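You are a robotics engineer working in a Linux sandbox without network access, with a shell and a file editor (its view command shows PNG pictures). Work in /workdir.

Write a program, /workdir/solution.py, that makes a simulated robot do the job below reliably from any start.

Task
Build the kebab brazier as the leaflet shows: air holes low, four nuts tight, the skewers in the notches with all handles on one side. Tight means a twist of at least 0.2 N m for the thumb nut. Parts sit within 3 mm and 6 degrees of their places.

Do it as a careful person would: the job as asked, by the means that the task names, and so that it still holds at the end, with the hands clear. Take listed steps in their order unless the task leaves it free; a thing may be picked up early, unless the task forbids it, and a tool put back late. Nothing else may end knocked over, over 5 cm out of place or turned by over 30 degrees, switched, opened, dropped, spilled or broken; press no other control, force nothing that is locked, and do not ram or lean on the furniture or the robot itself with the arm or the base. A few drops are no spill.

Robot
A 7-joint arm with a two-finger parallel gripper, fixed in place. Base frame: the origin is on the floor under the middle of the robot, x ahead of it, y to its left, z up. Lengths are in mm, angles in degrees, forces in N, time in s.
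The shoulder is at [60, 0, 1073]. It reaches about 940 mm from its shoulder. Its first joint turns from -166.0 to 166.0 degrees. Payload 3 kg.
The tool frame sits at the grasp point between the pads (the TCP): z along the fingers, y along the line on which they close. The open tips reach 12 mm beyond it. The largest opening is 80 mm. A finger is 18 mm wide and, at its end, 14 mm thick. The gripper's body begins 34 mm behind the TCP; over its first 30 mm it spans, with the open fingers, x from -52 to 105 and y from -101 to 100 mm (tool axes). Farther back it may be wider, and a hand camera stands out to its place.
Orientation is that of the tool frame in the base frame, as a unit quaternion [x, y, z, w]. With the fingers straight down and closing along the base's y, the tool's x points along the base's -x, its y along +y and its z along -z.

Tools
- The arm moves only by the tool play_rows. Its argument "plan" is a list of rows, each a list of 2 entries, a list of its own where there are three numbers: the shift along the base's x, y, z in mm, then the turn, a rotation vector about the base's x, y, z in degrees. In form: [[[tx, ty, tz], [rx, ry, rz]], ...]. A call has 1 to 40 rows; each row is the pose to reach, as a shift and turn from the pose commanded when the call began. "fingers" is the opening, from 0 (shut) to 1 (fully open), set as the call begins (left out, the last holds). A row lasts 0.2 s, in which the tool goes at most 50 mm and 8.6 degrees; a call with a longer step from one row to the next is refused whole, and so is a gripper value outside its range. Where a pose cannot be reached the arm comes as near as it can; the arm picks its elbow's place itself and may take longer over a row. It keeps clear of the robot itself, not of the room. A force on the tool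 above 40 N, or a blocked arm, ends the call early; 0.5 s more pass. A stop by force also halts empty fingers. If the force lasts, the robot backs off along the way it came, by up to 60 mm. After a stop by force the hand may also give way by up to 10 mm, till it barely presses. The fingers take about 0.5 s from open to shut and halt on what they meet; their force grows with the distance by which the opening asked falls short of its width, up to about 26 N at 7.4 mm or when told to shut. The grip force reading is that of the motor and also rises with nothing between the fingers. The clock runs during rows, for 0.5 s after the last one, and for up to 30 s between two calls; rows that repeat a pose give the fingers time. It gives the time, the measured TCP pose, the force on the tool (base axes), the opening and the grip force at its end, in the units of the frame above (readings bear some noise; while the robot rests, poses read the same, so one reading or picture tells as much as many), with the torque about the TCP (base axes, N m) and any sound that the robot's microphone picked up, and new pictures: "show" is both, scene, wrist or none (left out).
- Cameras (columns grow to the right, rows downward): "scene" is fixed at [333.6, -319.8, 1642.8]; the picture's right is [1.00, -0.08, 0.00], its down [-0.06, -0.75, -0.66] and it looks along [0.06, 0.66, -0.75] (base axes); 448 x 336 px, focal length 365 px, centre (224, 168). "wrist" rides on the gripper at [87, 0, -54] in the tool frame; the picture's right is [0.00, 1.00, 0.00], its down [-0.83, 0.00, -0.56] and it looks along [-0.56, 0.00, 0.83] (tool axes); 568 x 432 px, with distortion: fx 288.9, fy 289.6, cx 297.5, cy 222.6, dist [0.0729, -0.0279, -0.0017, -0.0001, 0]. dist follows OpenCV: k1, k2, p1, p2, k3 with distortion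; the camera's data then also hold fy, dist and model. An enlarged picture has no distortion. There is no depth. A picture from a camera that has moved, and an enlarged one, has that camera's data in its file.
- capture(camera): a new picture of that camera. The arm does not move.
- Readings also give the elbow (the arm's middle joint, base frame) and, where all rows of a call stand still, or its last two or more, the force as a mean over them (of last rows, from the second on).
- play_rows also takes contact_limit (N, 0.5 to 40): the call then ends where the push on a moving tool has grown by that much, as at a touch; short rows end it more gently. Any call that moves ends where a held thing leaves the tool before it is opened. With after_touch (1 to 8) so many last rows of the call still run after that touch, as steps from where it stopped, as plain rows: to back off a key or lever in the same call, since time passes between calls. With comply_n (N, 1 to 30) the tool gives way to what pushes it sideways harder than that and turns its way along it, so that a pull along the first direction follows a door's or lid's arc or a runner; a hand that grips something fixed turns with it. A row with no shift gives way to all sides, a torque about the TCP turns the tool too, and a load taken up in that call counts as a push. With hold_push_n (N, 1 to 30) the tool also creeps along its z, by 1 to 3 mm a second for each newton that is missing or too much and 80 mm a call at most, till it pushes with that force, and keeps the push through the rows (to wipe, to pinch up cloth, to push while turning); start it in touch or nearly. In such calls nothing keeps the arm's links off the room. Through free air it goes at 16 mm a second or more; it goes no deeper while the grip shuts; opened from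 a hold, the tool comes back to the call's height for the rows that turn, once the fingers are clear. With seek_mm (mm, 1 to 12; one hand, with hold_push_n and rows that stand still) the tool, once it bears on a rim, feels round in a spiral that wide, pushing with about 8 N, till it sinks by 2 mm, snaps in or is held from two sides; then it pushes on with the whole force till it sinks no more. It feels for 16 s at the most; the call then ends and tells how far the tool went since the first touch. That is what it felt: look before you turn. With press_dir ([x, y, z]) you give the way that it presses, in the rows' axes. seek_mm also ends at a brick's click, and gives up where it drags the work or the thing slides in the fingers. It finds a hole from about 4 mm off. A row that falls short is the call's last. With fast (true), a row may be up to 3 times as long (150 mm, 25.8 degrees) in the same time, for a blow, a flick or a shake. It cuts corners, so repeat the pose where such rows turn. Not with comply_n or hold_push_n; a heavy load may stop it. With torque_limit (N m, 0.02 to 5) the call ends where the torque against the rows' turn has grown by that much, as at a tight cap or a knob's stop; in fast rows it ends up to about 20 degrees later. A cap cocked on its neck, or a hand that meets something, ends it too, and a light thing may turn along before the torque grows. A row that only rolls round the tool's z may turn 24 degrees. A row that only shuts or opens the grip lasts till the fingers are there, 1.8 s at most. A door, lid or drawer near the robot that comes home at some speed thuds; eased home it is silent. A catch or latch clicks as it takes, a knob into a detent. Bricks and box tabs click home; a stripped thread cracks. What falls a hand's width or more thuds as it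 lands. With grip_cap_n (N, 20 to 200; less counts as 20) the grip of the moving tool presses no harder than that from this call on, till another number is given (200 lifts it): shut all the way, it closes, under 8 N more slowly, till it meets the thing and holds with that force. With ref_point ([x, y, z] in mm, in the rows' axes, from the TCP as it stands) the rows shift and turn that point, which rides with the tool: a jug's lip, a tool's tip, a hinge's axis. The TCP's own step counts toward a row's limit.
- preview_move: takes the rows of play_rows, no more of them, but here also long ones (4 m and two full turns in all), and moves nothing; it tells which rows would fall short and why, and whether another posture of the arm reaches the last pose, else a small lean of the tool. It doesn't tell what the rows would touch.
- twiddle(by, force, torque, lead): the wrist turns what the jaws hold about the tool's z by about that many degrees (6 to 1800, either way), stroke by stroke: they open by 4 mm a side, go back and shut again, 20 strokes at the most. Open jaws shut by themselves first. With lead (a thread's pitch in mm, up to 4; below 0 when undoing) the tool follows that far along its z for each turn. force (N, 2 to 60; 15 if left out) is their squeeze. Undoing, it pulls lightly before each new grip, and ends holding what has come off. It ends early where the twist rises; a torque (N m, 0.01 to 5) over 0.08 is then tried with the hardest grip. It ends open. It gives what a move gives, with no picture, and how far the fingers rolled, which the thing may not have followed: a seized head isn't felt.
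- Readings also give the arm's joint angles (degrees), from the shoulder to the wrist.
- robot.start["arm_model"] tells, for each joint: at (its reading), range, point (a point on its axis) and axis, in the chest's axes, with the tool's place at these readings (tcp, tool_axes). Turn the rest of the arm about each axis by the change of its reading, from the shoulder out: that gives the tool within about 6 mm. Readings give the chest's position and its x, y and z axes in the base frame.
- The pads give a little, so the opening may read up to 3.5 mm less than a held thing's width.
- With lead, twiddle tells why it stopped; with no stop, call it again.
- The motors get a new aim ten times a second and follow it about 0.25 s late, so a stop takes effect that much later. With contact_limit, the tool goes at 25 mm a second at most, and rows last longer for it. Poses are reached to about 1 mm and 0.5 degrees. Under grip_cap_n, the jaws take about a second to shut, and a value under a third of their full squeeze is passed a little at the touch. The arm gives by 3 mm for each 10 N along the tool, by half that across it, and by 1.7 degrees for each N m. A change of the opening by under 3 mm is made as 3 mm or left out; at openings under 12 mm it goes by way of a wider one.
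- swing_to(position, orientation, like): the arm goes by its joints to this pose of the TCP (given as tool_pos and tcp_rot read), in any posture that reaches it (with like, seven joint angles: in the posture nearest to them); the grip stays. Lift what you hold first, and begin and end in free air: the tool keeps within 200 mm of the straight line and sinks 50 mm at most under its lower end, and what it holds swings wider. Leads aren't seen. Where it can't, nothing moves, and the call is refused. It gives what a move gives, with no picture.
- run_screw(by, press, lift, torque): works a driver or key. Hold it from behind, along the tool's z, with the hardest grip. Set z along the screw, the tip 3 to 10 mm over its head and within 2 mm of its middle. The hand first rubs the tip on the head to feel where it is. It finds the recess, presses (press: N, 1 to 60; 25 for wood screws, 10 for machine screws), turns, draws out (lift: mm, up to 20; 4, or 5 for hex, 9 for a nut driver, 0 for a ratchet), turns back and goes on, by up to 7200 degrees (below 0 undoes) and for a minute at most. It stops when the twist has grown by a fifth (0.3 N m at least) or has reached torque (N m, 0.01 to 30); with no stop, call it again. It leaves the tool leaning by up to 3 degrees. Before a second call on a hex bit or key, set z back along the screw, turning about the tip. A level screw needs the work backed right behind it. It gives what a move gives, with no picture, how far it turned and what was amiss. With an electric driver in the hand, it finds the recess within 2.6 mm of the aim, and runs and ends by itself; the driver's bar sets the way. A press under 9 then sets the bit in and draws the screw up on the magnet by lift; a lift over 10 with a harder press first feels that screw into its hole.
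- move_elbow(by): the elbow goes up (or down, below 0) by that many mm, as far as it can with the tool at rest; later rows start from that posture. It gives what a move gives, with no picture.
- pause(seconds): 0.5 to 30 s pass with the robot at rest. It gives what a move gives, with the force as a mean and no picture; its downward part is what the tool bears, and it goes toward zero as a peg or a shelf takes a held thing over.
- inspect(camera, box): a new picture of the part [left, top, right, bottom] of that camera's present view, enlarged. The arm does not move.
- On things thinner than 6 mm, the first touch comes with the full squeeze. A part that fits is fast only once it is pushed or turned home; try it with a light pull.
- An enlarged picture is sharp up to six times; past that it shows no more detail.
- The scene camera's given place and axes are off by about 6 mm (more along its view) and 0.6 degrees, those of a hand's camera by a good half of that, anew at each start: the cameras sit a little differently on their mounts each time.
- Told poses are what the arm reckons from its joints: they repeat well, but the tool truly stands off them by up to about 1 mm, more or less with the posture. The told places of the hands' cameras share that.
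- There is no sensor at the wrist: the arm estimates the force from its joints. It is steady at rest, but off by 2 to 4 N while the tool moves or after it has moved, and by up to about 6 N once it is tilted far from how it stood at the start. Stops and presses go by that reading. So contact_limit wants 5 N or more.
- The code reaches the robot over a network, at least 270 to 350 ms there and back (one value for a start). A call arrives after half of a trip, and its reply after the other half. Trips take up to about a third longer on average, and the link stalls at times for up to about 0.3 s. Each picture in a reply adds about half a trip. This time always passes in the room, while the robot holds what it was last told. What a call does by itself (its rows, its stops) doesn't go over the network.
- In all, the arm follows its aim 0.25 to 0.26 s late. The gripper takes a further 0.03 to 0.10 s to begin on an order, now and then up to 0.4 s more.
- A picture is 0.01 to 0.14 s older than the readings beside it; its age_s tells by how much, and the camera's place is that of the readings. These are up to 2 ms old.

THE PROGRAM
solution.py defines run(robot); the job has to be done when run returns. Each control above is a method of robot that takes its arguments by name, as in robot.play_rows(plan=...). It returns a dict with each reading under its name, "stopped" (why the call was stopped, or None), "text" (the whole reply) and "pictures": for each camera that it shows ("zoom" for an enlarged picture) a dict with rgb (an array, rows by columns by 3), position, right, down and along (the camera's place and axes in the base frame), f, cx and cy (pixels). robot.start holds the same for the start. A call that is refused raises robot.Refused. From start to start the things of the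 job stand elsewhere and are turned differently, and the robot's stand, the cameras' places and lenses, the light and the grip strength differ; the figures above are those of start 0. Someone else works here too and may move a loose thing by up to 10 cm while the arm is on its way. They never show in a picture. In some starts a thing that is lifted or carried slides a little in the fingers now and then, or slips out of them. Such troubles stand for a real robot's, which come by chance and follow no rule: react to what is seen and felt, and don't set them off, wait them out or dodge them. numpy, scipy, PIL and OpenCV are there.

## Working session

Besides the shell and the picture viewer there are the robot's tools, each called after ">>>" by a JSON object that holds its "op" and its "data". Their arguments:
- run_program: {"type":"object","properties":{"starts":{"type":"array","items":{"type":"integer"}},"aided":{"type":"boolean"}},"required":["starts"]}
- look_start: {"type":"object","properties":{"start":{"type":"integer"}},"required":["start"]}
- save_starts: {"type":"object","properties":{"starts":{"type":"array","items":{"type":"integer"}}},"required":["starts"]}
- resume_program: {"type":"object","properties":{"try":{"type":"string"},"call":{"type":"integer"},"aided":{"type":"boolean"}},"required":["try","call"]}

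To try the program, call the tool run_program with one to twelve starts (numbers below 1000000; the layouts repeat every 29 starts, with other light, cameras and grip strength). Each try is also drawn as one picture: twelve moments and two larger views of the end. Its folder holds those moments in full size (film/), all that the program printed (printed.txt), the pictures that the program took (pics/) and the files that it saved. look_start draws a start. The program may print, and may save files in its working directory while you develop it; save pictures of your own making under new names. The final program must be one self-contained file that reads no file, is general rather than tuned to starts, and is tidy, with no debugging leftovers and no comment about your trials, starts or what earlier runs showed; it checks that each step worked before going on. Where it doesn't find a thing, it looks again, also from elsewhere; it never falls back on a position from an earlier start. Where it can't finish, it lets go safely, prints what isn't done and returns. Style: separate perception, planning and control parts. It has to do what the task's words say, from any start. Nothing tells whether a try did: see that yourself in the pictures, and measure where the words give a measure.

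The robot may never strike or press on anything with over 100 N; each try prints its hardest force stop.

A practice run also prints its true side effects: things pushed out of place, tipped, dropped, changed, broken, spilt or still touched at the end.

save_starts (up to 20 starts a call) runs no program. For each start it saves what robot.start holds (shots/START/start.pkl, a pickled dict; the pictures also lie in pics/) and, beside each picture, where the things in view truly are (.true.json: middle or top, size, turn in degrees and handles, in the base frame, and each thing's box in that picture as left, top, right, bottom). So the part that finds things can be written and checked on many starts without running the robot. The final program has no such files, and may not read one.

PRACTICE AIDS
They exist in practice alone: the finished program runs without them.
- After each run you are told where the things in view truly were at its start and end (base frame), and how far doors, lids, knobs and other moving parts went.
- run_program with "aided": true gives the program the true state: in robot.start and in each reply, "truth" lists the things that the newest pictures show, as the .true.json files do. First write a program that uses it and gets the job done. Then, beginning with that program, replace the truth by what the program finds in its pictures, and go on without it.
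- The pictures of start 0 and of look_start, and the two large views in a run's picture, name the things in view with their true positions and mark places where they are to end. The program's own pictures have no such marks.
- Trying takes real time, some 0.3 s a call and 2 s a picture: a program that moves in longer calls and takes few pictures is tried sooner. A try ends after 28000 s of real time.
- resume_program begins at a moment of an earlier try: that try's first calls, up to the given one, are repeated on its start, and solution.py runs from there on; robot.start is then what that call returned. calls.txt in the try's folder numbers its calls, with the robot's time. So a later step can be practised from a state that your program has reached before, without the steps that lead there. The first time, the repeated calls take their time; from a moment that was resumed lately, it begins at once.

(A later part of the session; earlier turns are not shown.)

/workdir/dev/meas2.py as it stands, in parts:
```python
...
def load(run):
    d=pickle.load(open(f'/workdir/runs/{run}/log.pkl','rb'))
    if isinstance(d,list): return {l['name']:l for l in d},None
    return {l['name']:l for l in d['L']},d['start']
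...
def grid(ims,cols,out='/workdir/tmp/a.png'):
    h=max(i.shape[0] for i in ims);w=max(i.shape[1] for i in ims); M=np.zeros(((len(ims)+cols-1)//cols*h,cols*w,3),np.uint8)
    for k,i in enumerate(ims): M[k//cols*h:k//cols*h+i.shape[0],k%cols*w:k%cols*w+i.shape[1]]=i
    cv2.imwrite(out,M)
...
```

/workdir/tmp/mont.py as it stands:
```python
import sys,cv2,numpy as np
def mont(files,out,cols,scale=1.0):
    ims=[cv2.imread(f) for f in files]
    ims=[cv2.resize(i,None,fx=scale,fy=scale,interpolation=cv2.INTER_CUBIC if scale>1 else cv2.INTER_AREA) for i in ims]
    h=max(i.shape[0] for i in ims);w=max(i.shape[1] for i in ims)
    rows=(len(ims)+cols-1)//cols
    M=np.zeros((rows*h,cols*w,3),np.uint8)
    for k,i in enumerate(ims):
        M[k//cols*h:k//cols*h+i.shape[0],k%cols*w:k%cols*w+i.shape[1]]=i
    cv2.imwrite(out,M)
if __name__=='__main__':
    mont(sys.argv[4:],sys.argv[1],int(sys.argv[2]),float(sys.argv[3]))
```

```bash
cd /workdir && cat src/50_kinematics.py src/70_arm.py dev/build.py
```

```text
# ----------------------------------------------------------------------------
# Planning: the arm's kinematics
# ----------------------------------------------------------------------------

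class Kinematics:
    """Forward and inverse kinematics, with the elbow kept up."""

    STRETCH_MARGIN = 4.0
    JOINT_MARGIN = np.array([10.0, 8.0, 10.0, 6.0, 10.0, 8.0, 14.0])

    def __init__(self, start):
        model = start["arm_model"]
        chest = pose(start["chest position"], np.array(start["chest axes"], float).T)
        self.rest = np.array(model["at"], float)
        self.limits = np.array(model["range"], float)
        self.points = transform(chest, model["point"])
        self.axes = unit(np.array(model["axis"], float) @ chest[:3, :3].T)
        self.tool = chest @ pose(model["tcp"], Rotation.from_matrix(np.array(model["tool_axes"]).T).as_matrix())
        self.shoulder = self.points[1]
        self.span = np.linalg.norm(self.points[3] - self.points[1]) + np.linalg.norm(self.points[5] - self.points[3])
        wrist = transform(inverse(self.tool), self.points[5])
        self.wrist_back, self.wrist_aside = -wrist[2], np.hypot(wrist[0], wrist[1])

    def chain(self, joints):
        """The tool's pose and each joint's point and axis."""
        frame, points, axes = np.eye(4), [], []
        for point, axis, change in zip(self.points, self.axes, joints - self.rest):
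            points.append(frame[:3, :3] @ point + frame[:3, 3])
            axes.append(frame[:3, :3] @ axis)
            link = turn(*(axis * change))
            link[:3, 3] = point - link[:3, :3] @ point
            frame = frame @ link
        return frame @ self.tool, np.array(points), np.array(axes)

    def forward(self, joints):
        return self.chain(joints)[0]

    def slack(self, tool):
        """How many mm of the arm's length are to spare at a pose."""
        shoulder = transform(inverse(tool), self.shoulder)
        aside = np.hypot(shoulder[0], shoulder[1]) - self.wrist_aside
        return self.span - self.STRETCH_MARGIN - np.hypot(aside, shoulder[2] + self.wrist_back)

    def azimuth(self, point):
        return bearing(point - self.shoulder)

    def radius(self, point):
        return float(np.linalg.norm((point - self.shoulder)[:2]))

    def solve(self, tool):
        """Joint angles for a pose, or None if it is out of reach or too near a joint's end."""
        if self.slack(tool) < 0:
            return None
        azimuth = self.azimuth(transform(tool, (0, 0, -self.wrist_back)))
        middle = self.limits[6].mean()
        roll = middle + wrap(azimuth - bearing(np.cross(UP, tool[:3, 1])) + 180 - middle)
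        joints = np.array([azimuth, 25.0, 0.0, 105.0, 0.0, 55.0, roll])
        for _ in range(40):
            frame, points, axes = self.chain(joints)
            error = np.r_[tool[:3, 3] - frame[:3, 3], 5 * rotation_between(frame, tool), -joints[2]]
            if np.linalg.norm(error[:6]) < 0.3:
                inside = np.minimum(joints - self.limits[:, 0], self.limits[:, 1] - joints)
                return joints if np.all(inside > self.JOINT_MARGIN) else None
            jacobian = np.vstack([np.radians(np.cross(axes, frame[:3, 3] - points)).T, 5 * axes.T, np.eye(7)[2]])
            step = np.linalg.solve(jacobian.T @ jacobian + 0.002 * np.eye(7), jacobian.T @ error)
            joints = joints + step * min(1.0, 25 / np.abs(step).max())
        return None
# ----------------------------------------------------------------------------
# Control: the arm and the gripper
# ----------------------------------------------------------------------------

class Setback(Exception):
    """A step did not work out; the hand is free to try again."""


class Arm:
    """Moves to absolute poses and keeps the latest readings."""

    FULL_OPENING = 80.0
    ROW_TIME = 0.2

    def __init__(self, robot):
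        self.robot = robot
        self.kinematics = Kinematics(robot.start)
        self.read(robot.start)
        self.aim = self.pose.copy()

    def read(self, reply):
        self.pose = pose(reply["tool_pos"], Rotation.from_quat(reply["tcp_rot"]).as_matrix())
        self.joints = np.array(reply["joint angles"], float)
        self.opening = reply["opening"]
        self.force = np.array(reply.get("mean force", reply["wrist_force"]), float)
        self.stopped = reply.get("stopped")
        self.text = reply["text"]

    def swing(self, tool):
        joints = self.kinematics.solve(tool)
        self.read(self.robot.swing_to(position=tool[:3, 3].tolist(),
                                      orientation=Rotation.from_matrix(tool[:3, :3]).as_quat().tolist(),
                                      like=joints.tolist()))
        self.aim = tool.copy()
        self.rest()

    def rest(self, seconds=0.5):
        self.read(self.robot.pause(seconds=seconds))

    def play(self, poses, **options):
        plan = [[(row[:3, 3] - self.aim[:3, 3]).tolist(), rotation_between(self.aim, row).tolist()] for row in poses]
        self.read(self.robot.play_rows(plan=plan, **options))
        self.aim = self.pose.copy() if self.stopped else poses[-1].copy()

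    def slide(self, tool, speed=120.0, **options):
        """Go straight to a pose, easing in and out."""
        rows = max(distance(self.aim, tool) / (speed * self.ROW_TIME), angle(self.aim, tool) / 5.0, 1.0)
        rows = min(int(np.ceil(rows)), 38)
        shares = 0.5 - 0.5 * np.cos(np.pi * np.arange(1, rows + 1) / rows)
        self.play([blend(self.aim, tool, share) for share in shares] + [tool], **options)

    def set_opening(self, width, **options):
        self.play([self.aim] * 4, fingers=float(np.clip(width / self.FULL_OPENING, 0, 1)), **options)
import sys,glob
parts=[open(f).read().strip('\n') for f in sorted(glob.glob('/workdir/src/*.py'))]
core='\n\n\n'.join(parts)+'\n'
open('/workdir/dev/core.py','w').write(core)
tail=''.join('\n\n'+open(f).read() for f in sys.argv[1:])
open('/workdir/solution.py','w').write(core+tail)
compile(core+tail,'solution.py','exec')
print('built',len((core+tail).splitlines()),'lines')
```

```bash
cd /workdir && cat dev/meas2.py tmp/m5.py dev/tail_e7.py dev/tail_x.py dev/tail_e2.py
```

```text
import sys,pickle,json; sys.path.insert(0,'/workdir/dev')
from core import *
np.set_printoptions(suppress=True,precision=2,linewidth=220)
def load(run):
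    d=pickle.load(open(f'/workdir/runs/{run}/log.pkl','rb'))
    if isinstance(d,list): return {l['name']:l for l in d},None
    return {l['name']:l for l in d['L']},d['start']
def dark(rgb): return -np.log(rgb.mean(2)+8)/1.4
def light(rgb): return -dark(rgb)
def red(rgb): return 2*(rgb[...,0]-rgb[...,1])/(rgb[...,0]+rgb[...,1]+12)
def gold(rgb): return 1.5*(rgb[...,1]-rgb[...,2])/(rgb[...,1]+rgb[...,2]+12)
def warm(rgb): return 1.8*(rgb[...,0]-rgb[...,2])/(rgb[...,0]+rgb[...,2]+12)
def cold(rgb): return -warm(rgb)
def samples(v,prims,step):
    hs=[];out=[]
    for P in prims:
        Q=transform(inverse(v.pose),P); n=(Q[:,:2]/Q[:,2:]*v.lens.focal[0]).astype(np.float32); h=cv2.convexHull(n,returnPoints=False)[:,0]; hs.append((n,h,Q[:,2]))
    for k,(n,h,z) in enumerate(hs):
        if z.min()<5: continue
        for a,b in zip(h,np.roll(h,-1)):
            L=np.linalg.norm(n[a]-n[b]); m=min(int(L/step+.6),400)
            for t in (np.arange(m)+.5)/max(m,1):
                q=n[a]*(1-t)+n[b]*t
                if any(j!=k and cv2.pointPolygonTest(n2[h2],(float(q[0]),float(q[1])),True)>-2 for j,(n2,h2,_) in enumerate(hs)): continue
                out.append((k,a,b,t/z[b]/(t/z[b]+(1-t)/z[a])))
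    return out
def pts(prims,S):
    off=np.r_[0,np.cumsum([len(p) for p in prims])]; A=np.vstack(prims); S=np.array(S); k=off[S[:,0].astype(int)]
    return A[k+S[:,1].astype(int)]*(1-S[:,3:])+A[k+S[:,2].astype(int)]*S[:,3:]
def gfit(items,x0,spread,setup=None,rngs=(12,6,3,2.5),step=4,quiet=False):
    """items: (view, colour, model(x)->prims)"""
    x0=np.array(x0,float); d=np.zeros(len(x0))
    for rng in rngs:
        if setup: setup(x0+d)
        M=[]
        for v,col,model in items:
            pr=model(x0+d); S=samples(v,pr,step)
            if not S: M.append(None); continue
            u=v.project(pts(pr,S)); t=unit(v.project(pts(pr,[(k,a,b,t+.005) for k,a,b,t in S]))-u); n=np.c_[t[:,1],-t[:,0]]
            ok=v.lens.inside(u,4); o=np.full(len(u),np.nan)
            if ok.any(): o[ok]=find_edges(v,col,u[ok],n[ok],rng*(1 if v.lens.focal[0]>400 or rng<4 else .5))
            g=np.isfinite(o)
            M.append(([s for s,k in zip(S,g) if k],(u+n*o[:,None])[g],n[g]) if g.any() else None)
        def res(d):
            if setup: setup(x0+d)
            return np.concatenate([((v.project(pts(model(x0+d),m[0]))-m[1])*m[2]).sum(1) for (v,col,model),m in zip(items,M) if m])
        d=robust_solve(res,d,spread,max(.55*rng,.8),3)
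    r=res(d)
    if not quiet: print('n',[len(m[0]) if m else 0 for m in M],'mad %.3f'%np.median(np.abs(r)))
    return x0+d
def draw(v,prims,sc=1,col=(0,255,0),img=None):
    if img is None: img=cv2.resize(np.clip(v.rgb[...,::-1],0,255).astype(np.uint8),None,fx=sc,fy=sc,interpolation=cv2.INTER_CUBIC).copy()
    _,px,_=outline(v,prims,np.eye(4),3/sc)
    for p in (px+.5)*sc-.5: cv2.circle(img,tuple(int(round(c*16)) for c in p),6,col,-1,cv2.LINE_AA,4)
    return img
def grid(ims,cols,out='/workdir/tmp/a.png'):
    h=max(i.shape[0] for i in ims);w=max(i.shape[1] for i in ims); M=np.zeros(((len(ims)+cols-1)//cols*h,cols*w,3),np.uint8)
    for k,i in enumerate(ims): M[k//cols*h:k//cols*h+i.shape[0],k%cols*w:k%cols*w+i.shape[1]]=i
    cv2.imwrite(out,M)
def ortho(v,frame,xr,yr,sc=4,gain=1.0,step=10):
    xs=np.arange(xr[0],xr[1],1/sc); ys=np.arange(yr[1],yr[0],-1/sc); X,Y=np.meshgrid(xs,ys)
    u=v.project(transform(frame,np.stack([X,Y,0*X],-1))); im=np.clip(sample(v.rgb,u)*gain,0,255).astype(np.uint8)[...,::-1].copy()
    for x in range(int(np.ceil(xr[0]/step))*step,int(xr[1]),step):
        c=int((x-xr[0])*sc); cv2.line(im,(c,0),(c,8),(0,255,0)); cv2.putText(im,str(x),(c-10,20),0,.33,(0,255,0))
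    for y in range(int(np.ceil(yr[0]/step))*step,int(yr[1]),step):
        c=int((yr[1]-y)*sc); cv2.line(im,(0,c),(8,c),(0,255,0)); cv2.putText(im,str(y),(10,c+3),0,.33,(0,255,0))
    return im
HE0=nudge(pickle.load(open('/workdir/tmp/HE2.pkl','rb'))[0][0])
import sys; sys.path.insert(0,'/workdir/dev')
from meas2 import *
ims=[];HE0=pickle.load(open('/workdir/tmp/HE.pkl','rb'));HE={}
def post(): return [np.vstack([box((-11,11),(-11,11),(0,59)),box((-10,10),(-10,10),(62,))])]
def post4(): return [np.vstack([box((2.5,11),(2.5,11),(0,59)),box((3.5,10),(3.5,10),(62,))])*[a,b,1] for a in(-1,1) for b in(-1,1)]+[lathe((6,0),(6,61))]
R=[]
for s in (0,1,2,5,7,10,14,15):
    D,st=load(f'008_start{s}')
    names=['sv0','sv1','sv3','cal0','cal1','cal2','cal3']
    vs=[View(D[n]['pic']) for n in names]
    he,mount,b0=HE0[s]
    pic=dict(D['sv0']['pic']); pic['rgb']=np.max([D[n]['pic']['rgb']*(150/np.median(D[n]['pic']['rgb'])) for n in names+['sv2','sv4']],0)
    pv=View(pic); tool=pv.told@inverse(mount); o=D['sv0']['opening']/2
    m=(pv.rgb.mean(2)<85).astype(np.uint8); m[:250]=0; n,lab,stt,cen=cv2.connectedComponentsWithStats(m); k=1+np.argsort(-stt[1:,4])[:2]; cen=cen[k]; cen=cen[np.argsort(cen[:,0])]
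    rays=pv.lens.rays(cen); C=transform(inverse(mount),[(0,-o-4.5,4.5),(0,o+4.5,4.5)]); dep=2*(o+4.5)/(rays[1,0]-rays[0,0]); t0=C.mean(0)-(rays*dep).mean(0)
    posts=[t for t in st['truth'] if t['name']=='corner post']
    N=len(vs)
    def setup(x):
        for i,v in enumerate(vs): v.pose=v.told@inverse(mount)@nudge(x[32+6*i:38+6*i])@mount@nudge(x[8:14])
        pv.pose=pv.told@nudge(x[8:14])
    base=lambda x:placed(level_pose(x[0],x[1],x[2],x[3]),[box((-x[4]/2,x[4]/2),(-x[5]/2,x[5]/2),(-x[6],0))])
    pad=lambda x:placed(tool,[np.vstack([box((-x[18],x[18]),(sg*(o+x[17]),sg*(o+x[14])),(x[15],x[16]))]) for sg in(-1,1)])
    pv.blockers=placed(tool,[box((-10,10),(-o-3,o+3),(-5,13))]); pv.pose=pv.told@nudge(np.r_[t0,0,0,0]); pv.unblocked()
    items=[(v,dark,base) for v in vs]+[(pv,dark,pad)]
    x0=np.r_[b0[0],b0[1],763,b0[3],260.5,141,10,0,t0,0,0,0,9,-3.5,11,0,9,0,np.ravel([(*t['centre'][:2],t['yaw']) for t in posts]),np.zeros(6*N)]
    sp=np.r_[20,20,20,10,3,3,2,1,5,5,5,.5,.5,.5,.5,.5,.01,1,.01,1,[1.5]*12,[.5,.5,.5,.06,.06,.06]*N]
    x=gfit(items,x0,sp,setup,rngs=(12,6,3),step=4,quiet=True)
    for j in range(4):
        for v in vs:
            u=v.project(np.array(posts[j]['centre']))
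            if 30<u[0]<540 and 30<u[1]<280: items.append((v,red,lambda x,j=j:placed(level_pose(x[20+3*j],x[21+3*j],740,x[22+3*j]),post4())))
    sp[16]=1
    x=gfit(items,x,sp,setup,rngs=(8,6,3,2.5),step=4,quiet=True)
    print(s,x[:7],x[8:14],x[14:17],'t0',t0,'postd',(x[20:32]-x0[20:32]).reshape(4,3).mean(0)); HE[s]=(x[8:14],mount,x[:4]); R.append(x[:20])
    if s in(0,5,7): ims+= [draw(pv,pad(x),3)[850:1250,300:1400]]
print(np.mean(R,0),np.std(R,0))
grid(ims,1)
pickle.dump(HE,open('/workdir/tmp/HE2.pkl','wb'))
import pickle
LOG=open('out.txt','w'); L=[]
def P(*a): print(*a,file=LOG,flush=True)
np.set_printoptions(suppress=True,precision=1,linewidth=200)
def run(robot):
    a=Arm(robot); k=a.kinematics; T=robot.start['truth']
    def shot(name):
        rep=robot.capture(camera='wrist'); pic=rep['pictures']['wrist']
        L.append(dict(name=name,pic=pic,tool=a.pose.copy(),opening=a.opening,q=a.joints,truth=rep.get('truth'))); return rep['truth']
    def grasp(t):
        n=t['name']; z=t['foot_top_z'][0]
        O=level_pose(*t['centre'][:2],z,t['yaw'])
        G,sym,w={'corner post':(downward((0,0,56),0),90,40),'long plate':(downward((27,0,56),0),180,20),'short plate':(downward((0,0,56),0),180,20),'coal grate':(downward((0,0,48),0),180,28),'notched rail':(downward((0,0,20),0),180,24),'short skewer':(None,0,30)}[n]
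        if G is None:
            if t['tilt']>0: return None,0
            c=[level_pose(*t['centre'],t['yaw']+90)@downward((-70,0,5),f) for f in(180,0)]
        else: c=[O@turn(z=f)@G for f in range(0,360,sym)]
        c=[g for g in c if k.solve(g) is not None and k.solve(shift(z=960-g[2,3])@g) is not None]
        return (min(c,key=lambda t:abs(wrap(yaw_of(t)-k.azimuth(t[:3,3])-180))) if c else None),w
    def near(TT,t):
        c=[q for q in TT if q['name']==t['name']]
        return min(c,key=lambda q:np.linalg.norm(np.array(q['centre'])-t['centre'])) if c else None
    az=np.mean([k.azimuth(np.array(t['centre'])) for t in T if t['name'] in('coal grate',)])-24
    for i,t in enumerate(T):
        if t['name'] not in('corner post','long plate','short plate','coal grate','notched rail','short skewer'): continue
        name=t['name'].replace(' ','')+str(i)
        ok=False
        for rep in range(2):
            g,w=grasp(t)
            if g is None: break
            a.swing(shift(z=960-g[2,3])@g); a.set_opening(w); ok=True
            for h in (960-g[2,3],110,60,25):
                a.slide(shift(z=h)@g); q=near(shot(name+'_h%d'%h),t)
                if q is None or np.linalg.norm(np.array(q['centre'])-t['centre'])>3:
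                    P(name,'moved, seen at h',h,t['centre'],t['yaw'],q and (q['centre'],q['yaw'])); ok=False; a.slide(shift(z=960-g[2,3])@g); t=q or t; break
            if ok: break
        if not ok: continue
        a.slide(g,60); a.set_opening(0); o=a.opening; rel=[]
        def note(m):
            q=near(shot(name+'_'+m),dict(name=t['name'],centre=a.pose[:3,3]))
            rel.append((m,a.opening,q and transform(inverse(a.pose),q['centre']).round().tolist(),q and q['tilt'],a.stopped)); return a.stopped or a.opening<o-1
        top=shift(z=960-g[2,3])@g
        lost=note('shut')
        if not lost: a.slide(top); lost=note('up')
        if not lost: a.swing(downward(k.shoulder+heading(az)*550-[0,0,100],az+180)); lost=note('far')
        if not lost: a.swing(top); lost=note('back')
        if not lost: a.slide(shift(z=25)@g); lost=note('low')
        if not lost: a.slide(shift(z=-2)@g,25,contact_limit=6)
        else: P('LOST',a.text[-300:])
        P(name,rel); a.set_opening(w); h=a.aim.copy(); h[2,3]=960; a.slide(h)
        if lost: P(near(shot(name+'_lost'),t))
    pickle.dump(dict(L=L,start=dict(robot.start)),open('log.pkl','wb'))
import pickle
LOG=open('out.txt','w'); L=[]
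def P(*a): print(*a,file=LOG,flush=True)
np.set_printoptions(suppress=True,precision=2,linewidth=200)
class X:
    def __init__(s,robot):
        s.r=robot; s.arm=Arm(robot); s.k=s.arm.kinematics
        H=pickle.load(open('/workdir/tmp/HE2.pkl','rb'))[0]
        s.B=level_pose(H[2][0],H[2][1],740,H[2][3])
        import json
        s.T=json.load(open('/workdir/shots/0/pics/000_scene.true.json'))['things']
    def shot(s,name,box=None,cam='wrist'):
        rep=s.r.capture(camera=cam) if box is None else s.r.inspect(camera=cam,box=box)
        pic=list(rep['pictures'].values())[0]
        L.append(dict(name=name,pic=pic,tool=s.arm.pose.copy(),opening=s.arm.opening,q=s.arm.joints,truth=rep.get('truth')))
        cv2.imwrite(name+'.png',pic['rgb'][...,::-1]); pickle.dump(L,open('log.pkl','wb'))
        return rep.get('truth')
    def st(s,m):
        a=s.arm; P(m,'pos',transform(inverse(s.B),a.pose[:3,3]),'F',a.force,'o',a.opening,'stop',a.stopped)
    def best(s,c,want):
        c=[t for t in c if s.k.solve(t) is not None and s.k.solve(shift(z=60)@t) is not None]
        return min(c,key=lambda t:abs(wrap(yaw_of(t)-s.k.azimuth(t[:3,3])-want)))
    def over(s,t,z=960):
        h=t.copy(); h[2,3]=z; s.arm.swing(h)
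    def up(s,z=960):
        h=s.arm.aim.copy(); h[2,3]=z; s.arm.slide(h)
    def pick(s,g,w,name):
        s.over(g); s.arm.set_opening(w); s.arm.slide(shift(z=70)@g); s.shot(name+'_pre'); s.arm.slide(g,60); s.st(name+' down'); s.shot(name+'_at'); s.arm.set_opening(0); s.st('shut'); s.shot(name+'_shut'); s.up(); s.st('lifted'); s.shot(name+'_held')
    def put(s,t,clear,w,name):
        a=s.arm; s.over(t); a.slide(shift(z=clear+25)@t); s.shot(name+'_hover'); a.slide(shift(z=clear)@t,40); s.st('hover')
        a.slide(shift(z=-3)@t,25,contact_limit=6); s.st(name+' put'); P(a.text.split('\n')[0][:300]); s.shot(name+'_in')
        a.set_opening(w); s.up(); s.shot(name+'_after')
def named(x,n): return [t for t in x.T if t['name']==n]
def job(x,t,name,grips,places,clear,w,wo,zooms,leans=(0,)):
    O=level_pose(*t['centre'][:2],t['foot_top_z'][0],t['yaw'])
    for G,lean in product(grips,leans):
        ok=lambda T:x.k.solve(T) is not None and x.k.solve(shift(z=159)@T) is not None
        gs=[O@turn(x=lean)@turn(z=f)@G for f in(0,180) if ok(O@turn(x=lean)@turn(z=f)@G)]
        ps=[x.B@p@turn(z=f)@G for p in places for f in(0,180) if ok(x.B@p@turn(z=f)@G)]
        if gs and ps: break
    x.pick(gs[0],w,name)
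    for i,z in enumerate(zooms): x.shot(name+'_z%d'%i,z)
    x.put(ps[0],clear,wo,name)
HE0=nudge(pickle.load(open('/workdir/tmp/HE2.pkl','rb'))[0][0])
def nut_at(x,p):
    for k in range(2):
        x.arm.swing(downward(np.array([p[0],p[1],900.])-heading(225)*40,225,34)); x.shot('nl')
        v=View(L[-1]['pic'],HE0); m=((v.rgb[...,1]-v.rgb[...,2])/(v.rgb[...,1]+v.rgb[...,2]+12)>.25).astype(np.uint8)
        m=cv2.morphologyEx(m,cv2.MORPH_CLOSE,np.ones((9,9)))
        n,lab,st,cen=cv2.connectedComponentsWithStats(m); c=[v.at_height([cen[i]],764)[0] for i in range(1,n) if st[i,4]>200]
        p=min(c,key=lambda q:np.linalg.norm(q[:2]-p[:2]))
    P('nut',p); return p
def run(robot):
    x=X(robot); a=x.arm
    def job(t,name,grips,places,clear,w,wo,zooms,leans=(0,)):
        O=level_pose(*t['centre'][:2],t['foot_top_z'][0],t['yaw'])
        for G,lean in product(grips,leans):
            ok=lambda T:x.k.solve(T) is not None and x.k.solve(shift(z=159)@T) is not None
            gs=[O@turn(x=lean)@turn(z=f)@G for f in(0,180) if ok(O@turn(x=lean)@turn(z=f)@G)]
            ps=[x.B@p@turn(z=f)@G for p in places for f in(0,180) if ok(x.B@p@turn(z=f)@G)]
            if gs and ps: break
        P(name,'grip',G[:3,3],G[:3,2],lean)
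        x.pick(gs[0],w,name)
        for i,z in enumerate(zooms): x.shot(name+'_z%d'%i,z)
        x.put(ps[0],clear,wo,name)
    pl=lambda off:[downward((off,0,56),0,p) for p in(0,10,20,30)]
    job(named(x,'long plate')[1],'long1',pl(27),[level_pose(0,-55,18,0)],68,24,16,[[250,0,345,72],[200,130,400,400]],(0,3,5,7))
    for i,(t,y) in enumerate(zip(named(x,'short plate'),(115,-115))):
        job(t,'short%d'%i,pl(0),[level_pose(y,0,18,90)],68,20,16,[[200,100,400,252],[200,130,400,400]],(0,3))
    job(named(x,'coal grate')[0],'grate',[downward((0,0,48),0,0)],[level_pose(0,0,18,0)],70,30,24,[])
    for i,(t,y) in enumerate(zip(named(x,'notched rail'),(55,-55))):
        job(t,'rail%d'%i,[downward((0,0,20),0,0)],[level_pose(0,y,80,0)],26,24,18,[[200,0,400,152]])
    x.over(downward(transform(x.B,(0,0,0)),225,17),980); x.shot('end')
```

View /workdir/start0/pics/000_scene.png

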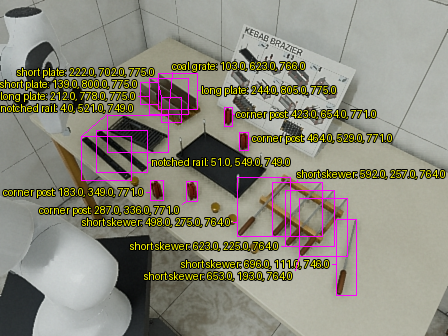

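```bash
cd /workdir && ls runs/008_start0 runs/008_start0/pics runs/017_start3 | head -80; cat dev/tail_e1.py dev/tail_survey.py; python3 -c "
import json
d=json.load(open('shots/3/pics/'+[f for f in __import__('os').listdir('shots/3/pics') if 'scene.true' in f][0]))
for t in d['things']: print(t)
"
```

```text
runs/008_start0:
calls.txt
film
film.png
log.pkl
pics
printed.txt
solution.py

runs/008_start0/pics:
000_scene.json
000_scene.png
000_wrist.json
000_wrist.png
003_wrist.json
003_wrist.png
007_wrist.json
007_wrist.png
008_zoom.json
008_zoom.png
012_wrist.json
012_wrist.png
016_wrist.json
016_wrist.png
017_zoom.json
017_zoom.png
021_wrist.json
021_wrist.png
025_wrist.json
025_wrist.png
029_wrist.json
029_wrist.png
030_zoom.json
030_zoom.png
031_zoom.json
031_zoom.png
035_wrist.json
035_wrist.png
039_wrist.json
039_wrist.png

runs/017_start3:
calls.txt
film
film.png
log.pkl
out.txt
pics
printed.txt
solution.py
def run(robot):
    x=X(robot)
    for i,(t,c) in enumerate(zip(named(x,'corner post'),[(115,55),(-115,55),(-115,-55),(115,-55)])):
        g=x.best([downward((*t['centre'][:2],796),t['yaw']+90*k) for k in range(4)],180)
        x.pick(g,42,'post%d'%i)
        if i==0: x.shot('post0_z',[200,130,400,400])
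        p=x.best([downward(transform(x.B,(*c,18+56)),yaw_of(x.B)+90*k) for k in range(4)],180)
        x.put(p,88,34,'post%d'%i)
    x.over(downward(transform(x.B,(0,0,0)),225,17),980); P(x.shot('end'))
def run(robot):
    import pickle
    arm = Arm(robot); L=[]
    def shot(name,box=None):
        pic=robot.capture(camera='wrist')['pictures']['wrist'] if box is None else robot.inspect(camera='wrist',box=box)['pictures']['zoom']
        L.append(dict(name=name,pic=pic,tool=arm.pose.copy(),opening=arm.opening,q=arm.joints))
    T=robot.start['truth']
    az=np.mean([arm.kinematics.azimuth(np.array(t['centre'])) for t in T if t['name'] in('coal grate',)])-24
    for k,d in enumerate((0,25,50,-25,-50)):
        p=arm.kinematics.shoulder+heading(az+d)*600
        arm.swing(downward(p,az+d+180,17)); shot('sv%d'%k)
        if d in(25,-25): shot('svz%d'%k,[120,90,475,360])
    p=arm.kinematics.shoulder+heading(az)*620; p[2]=990
    for k,y in enumerate((90,180,270,350)):
        arm.swing(downward(p+heading(az+y)*30,az+y,10)); shot('cal%d'%k)
        if k==1:
            shot('padL',[105,285,235,385]); shot('padR',[370,285,500,385])
    pickle.dump(dict(L=L,start={k:v for k,v in robot.start.items()}),open('log.pkl','wb'))
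{'name': 'corner post', 'centre': [105.0, 503.0, 771.0], 'size': [22.0, 22.0, 62.0], 'yaw': 134.0, 'tilt': 0, 'foot_top_z': [740.0, 802.0], 'box': [229, 251, 241, 271]}
{'name': 'corner post', 'centre': [385.0, 354.0, 771.0], 'size': [22.0, 22.0, 62.0], 'yaw': 38.0, 'tilt': 0, 'foot_top_z': [740.0, 802.0], 'box': [241, 153, 251, 172]}
{'name': 'corner post', 'centre': [531.0, 156.0, 771.0], 'size': [22.0, 22.0, 62.0], 'yaw': -106.0, 'tilt': 0, 'foot_top_z': [740.0, 802.0], 'box': [278, 106, 288, 124]}
{'name': 'corner post', 'centre': [393.0, 430.0, 771.0], 'size': [22.0, 22.0, 62.0], 'yaw': 93.0, 'tilt': 0, 'foot_top_z': [740.0, 802.0], 'box': [216, 158, 226, 177]}
{'name': 'long plate', 'centre': [359.0, 748.0, 775.0], 'size': [216.0, 3.0, 60.0], 'yaw': -53.0, 'tilt': 0, 'foot_top_z': [745.0, 805.0], 'box': [85, 174, 144, 242]}
{'name': 'short plate', 'centre': [287.0, 773.0, 775.0], 'size': [96.0, 3.0, 60.0], 'yaw': -53.0, 'tilt': 0, 'foot_top_z': [745.0, 805.0], 'box': [96, 213, 127, 251]}
{'name': 'notched rail', 'centre': [123.0, 553.0, 749.0], 'size': [254.0, 22.0, 18.0], 'yaw': -42.0, 'tilt': 0, 'foot_top_z': [740.0, 758.0], 'box': [189, 223, 235, 315]}
{'name': 'long plate', 'centre': [392.0, 774.0, 775.0], 'size': [216.0, 3.0, 60.0], 'yaw': -53.0, 'tilt': 0, 'foot_top_z': [745.0, 805.0], 'box': [73, 168, 133, 234]}
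{'name': 'short plate', 'centre': [364.0, 672.0, 775.0], 'size': [96.0, 3.0, 60.0], 'yaw': -53.0, 'tilt': 0, 'foot_top_z': [745.0, 805.0], 'box': [130, 180, 156, 214]}
{'name': 'notched rail', 'centre': [222.0, 529.0, 749.0], 'size': [254.0, 22.0, 18.0], 'yaw': -49.0, 'tilt': 0, 'foot_top_z': [740.0, 758.0], 'box': [181, 194, 235, 271]}
{'name': 'coal grate', 'centre': [300.0, 612.0, 766.0], 'size': [200.0, 84.0, 51.0], 'yaw': 131.0, 'tilt': 0, 'foot_top_z': [740.0, 791.0], 'box': [138, 183, 203, 252]}
{'name': 'short skewer', 'centre': [792.0, 83.0, 746.0], 'size': [16.0, 241.0, 16.0], 'yaw': 124.0, 'tilt': 2, 'foot_top_z': [735.0, 758.0], 'box': [242, 59, 295, 84]}
{'name': 'short skewer', 'centre': [613.0, 294.0, 746.0], 'size': [16.0, 241.0, 16.0], 'yaw': -34.0, 'tilt': 2, 'foot_top_z': [735.0, 758.0], 'box': [203, 110, 270, 122]}
{'name': 'short skewer', 'centre': [770.0, 316.0, 764.0], 'size': [16.0, 241.0, 16.0], 'yaw': -53.0, 'tilt': 0, 'foot_top_z': [756.0, 773.0], 'box': [188, 74, 243, 98]}
{'name': 'short skewer', 'centre': [756.0, 198.0, 764.0], 'size': [16.0, 241.0, 16.0], 'yaw': -45.0, 'tilt': 0, 'foot_top_z': [756.0, 772.0], 'box': [216, 72, 276, 91]}
{'name': 'short skewer', 'centre': [787.0, 167.0, 764.0], 'size': [16.0, 241.0, 16.0], 'yaw': -45.0, 'tilt': 0, 'foot_top_z': [756.0, 772.0], 'box': [221, 65, 280, 84]}
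```

```bash
cd /workdir && python3 tmp/mont.py tmp/a.png 3 1 runs/008_start5/pics/{003,007,012,016,021,025}_wrist.png && python3 tmp/mont.py tmp/b.png 3 1 runs/008_start14/pics/{003,007,012,016,021,025}_wrist.png
```

```text
[ WARN:0@0.038] global loadsave.cpp:275 findDecoder imread_('runs/008_start5/pics/021_wrist.png'): can't open/read file: check file path/integrity
Traceback (most recent call last):
  File "/workdir/tmp/mont.py", line 12, in <module>
    mont(sys.argv[4:],sys.argv[1],int(sys.argv[2]),float(sys.argv[3]))
    ~~~~^^^^^^^^^^^^^^^^^^^^^^^^^^^^^^^^^^^^^^^^^^^^^^^^^^^^^^^^^^^^^^
  File "/workdir/tmp/mont.py", line 4, in mont
    ims=[cv2.resize(i,None,fx=scale,fy=scale,interpolation=cv2.INTER_CUBIC if scale>1 else cv2.INTER_AREA) for i in ims]
         ~~~~~~~~~~^^^^^^^^^^^^^^^^^^^^^^^^^^^^^^^^^^^^^^^^^^^^^^^^^^^^^^^^^^^^^^^^^^^^^^^^^^^^^^^^^^^^^^^
cv2.error: OpenCV(4.12.0) /io/opencv/modules/imgproc/src/resize.cpp:4208: error: (-215:Assertion failed) !ssize.empty() in function 'resize'
```

View /workdir/tmp/a.png

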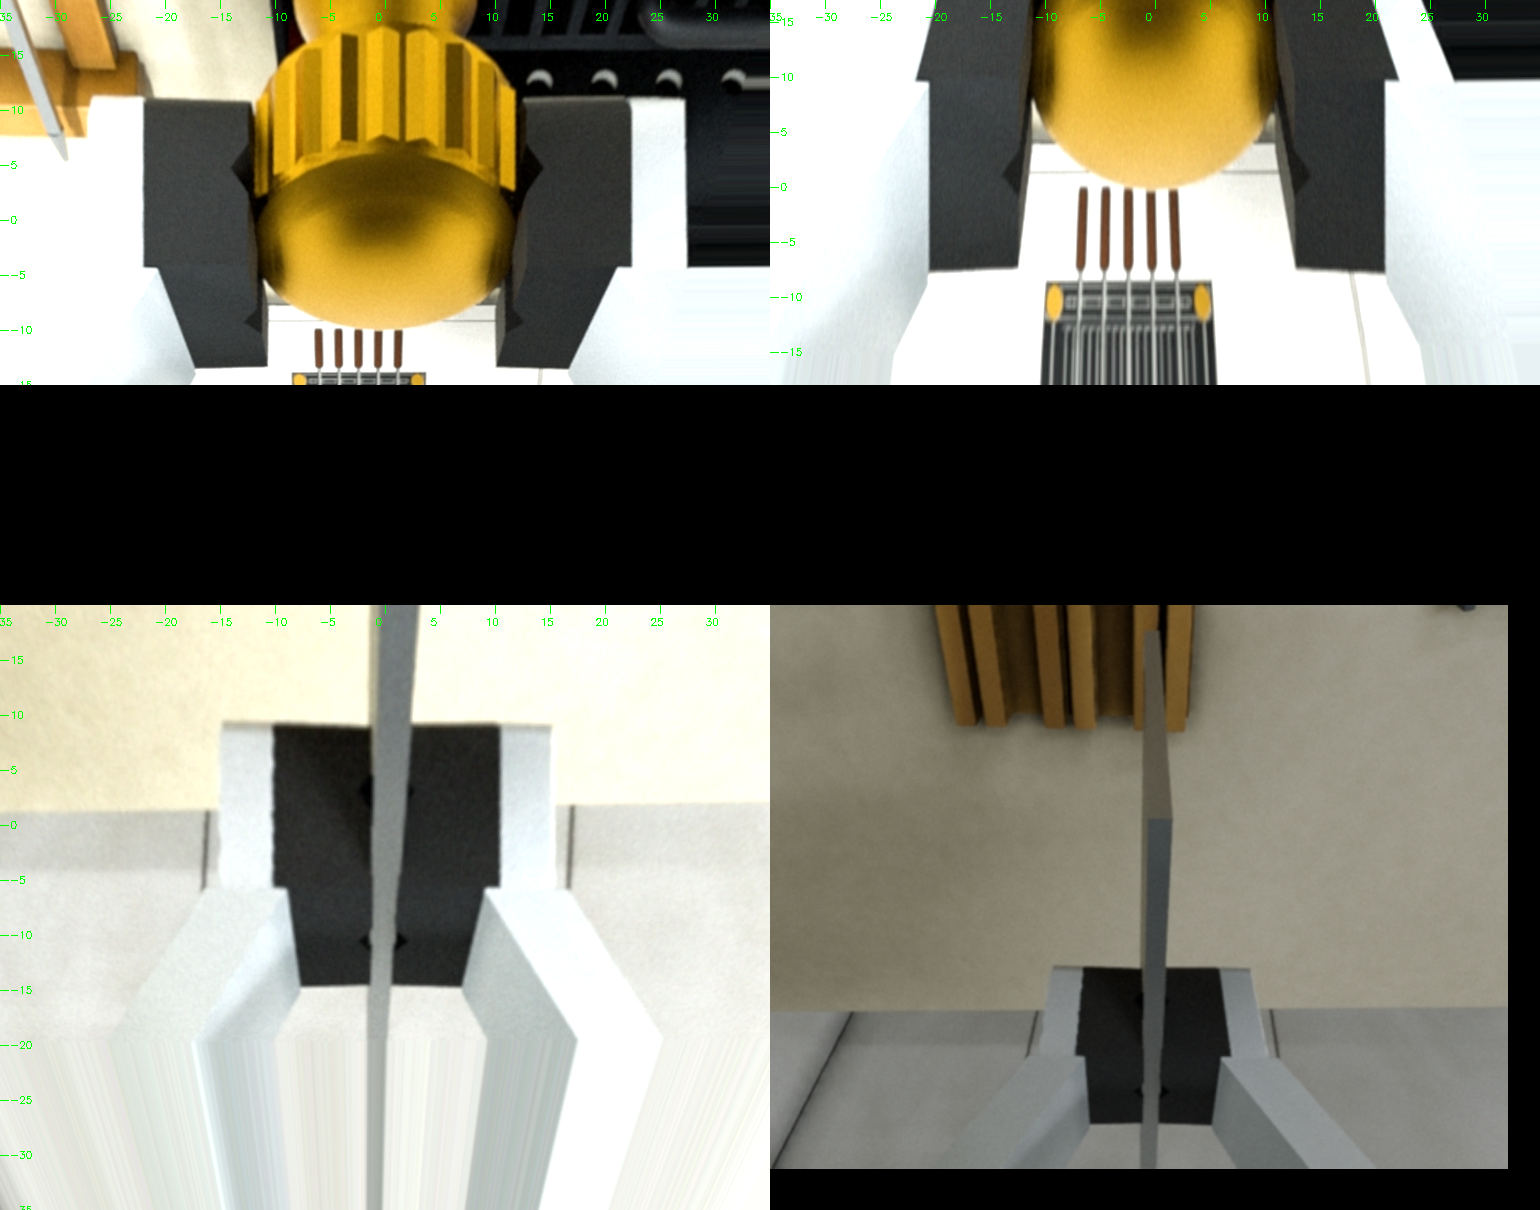

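View /workdir/tmp/b.png

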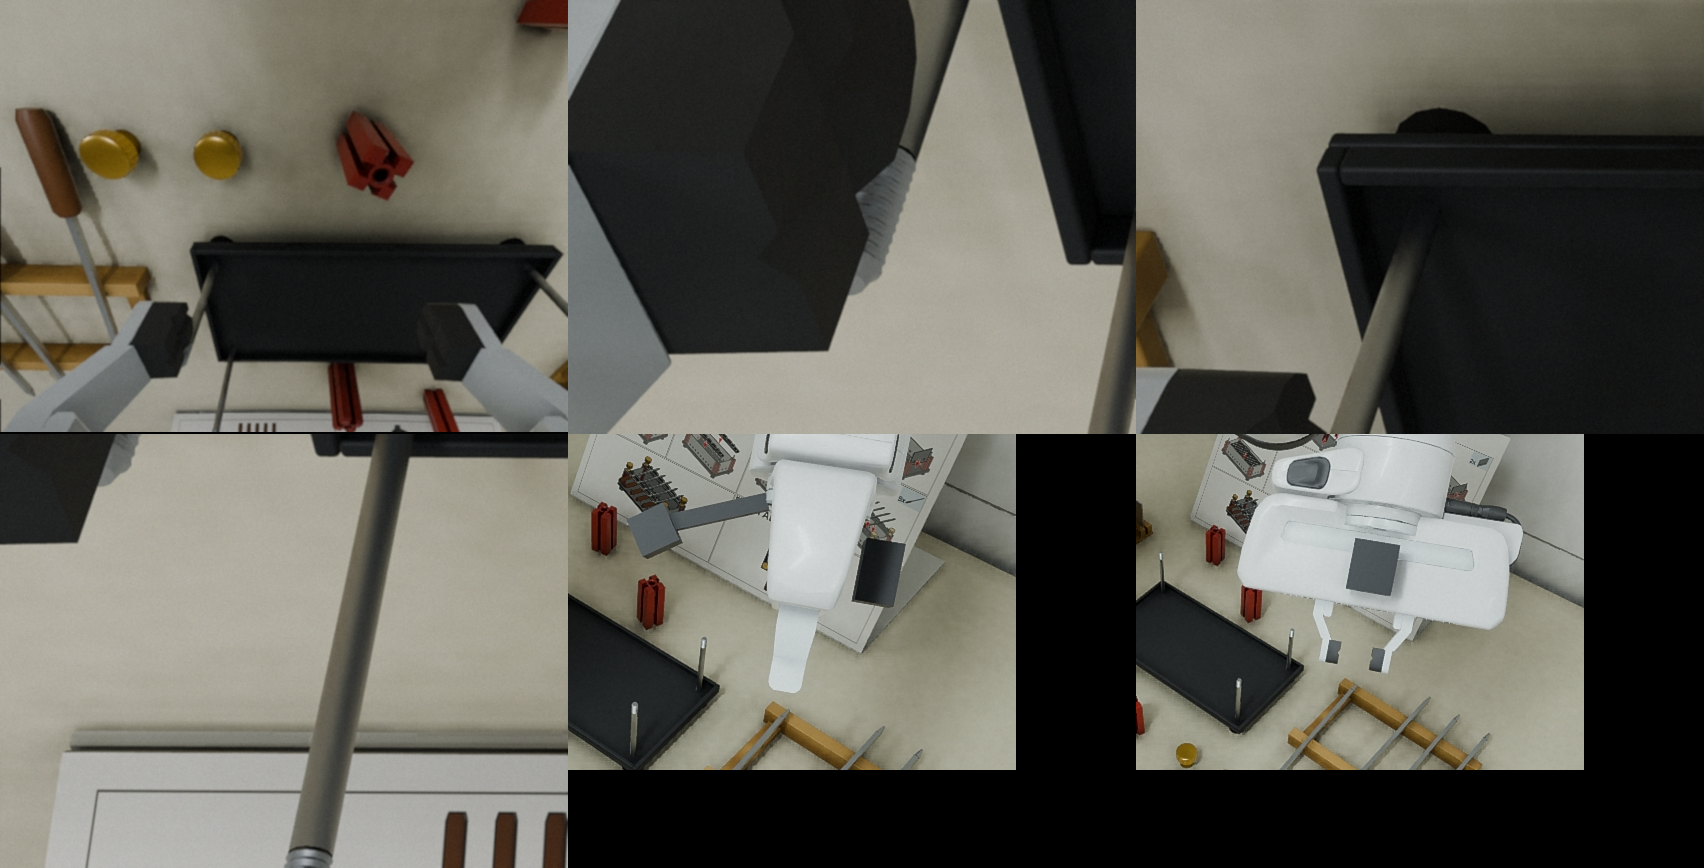

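```bash
cd /workdir && cat > tmp/v1.py <<'E'
import sys; sys.path.insert(0,'/workdir/dev')
from meas2 import *
ims=[]
for s in (5,14):
    D,st=load(f'008_start{s}')
    ims+=[D[n]['pic']['rgb'][...,::-1] for n in ('sv2','sv1','sv0','sv3','sv4')]+[st['pictures']['scene']['rgb'][...,::-1]]
print(st.keys())
grid(ims,3)
E
python3 tmp/v1.py
```

```text
dict_keys(['stopped', 'text', 'clock', 'tool_pos', 'tcp_rot', 'wrist_force', 'torque', 'opening', 'gripper_force', 'joint angles', 'elbow', 'chest position', 'chest axes', 'truth', 'pictures', 'arm_model'])
```

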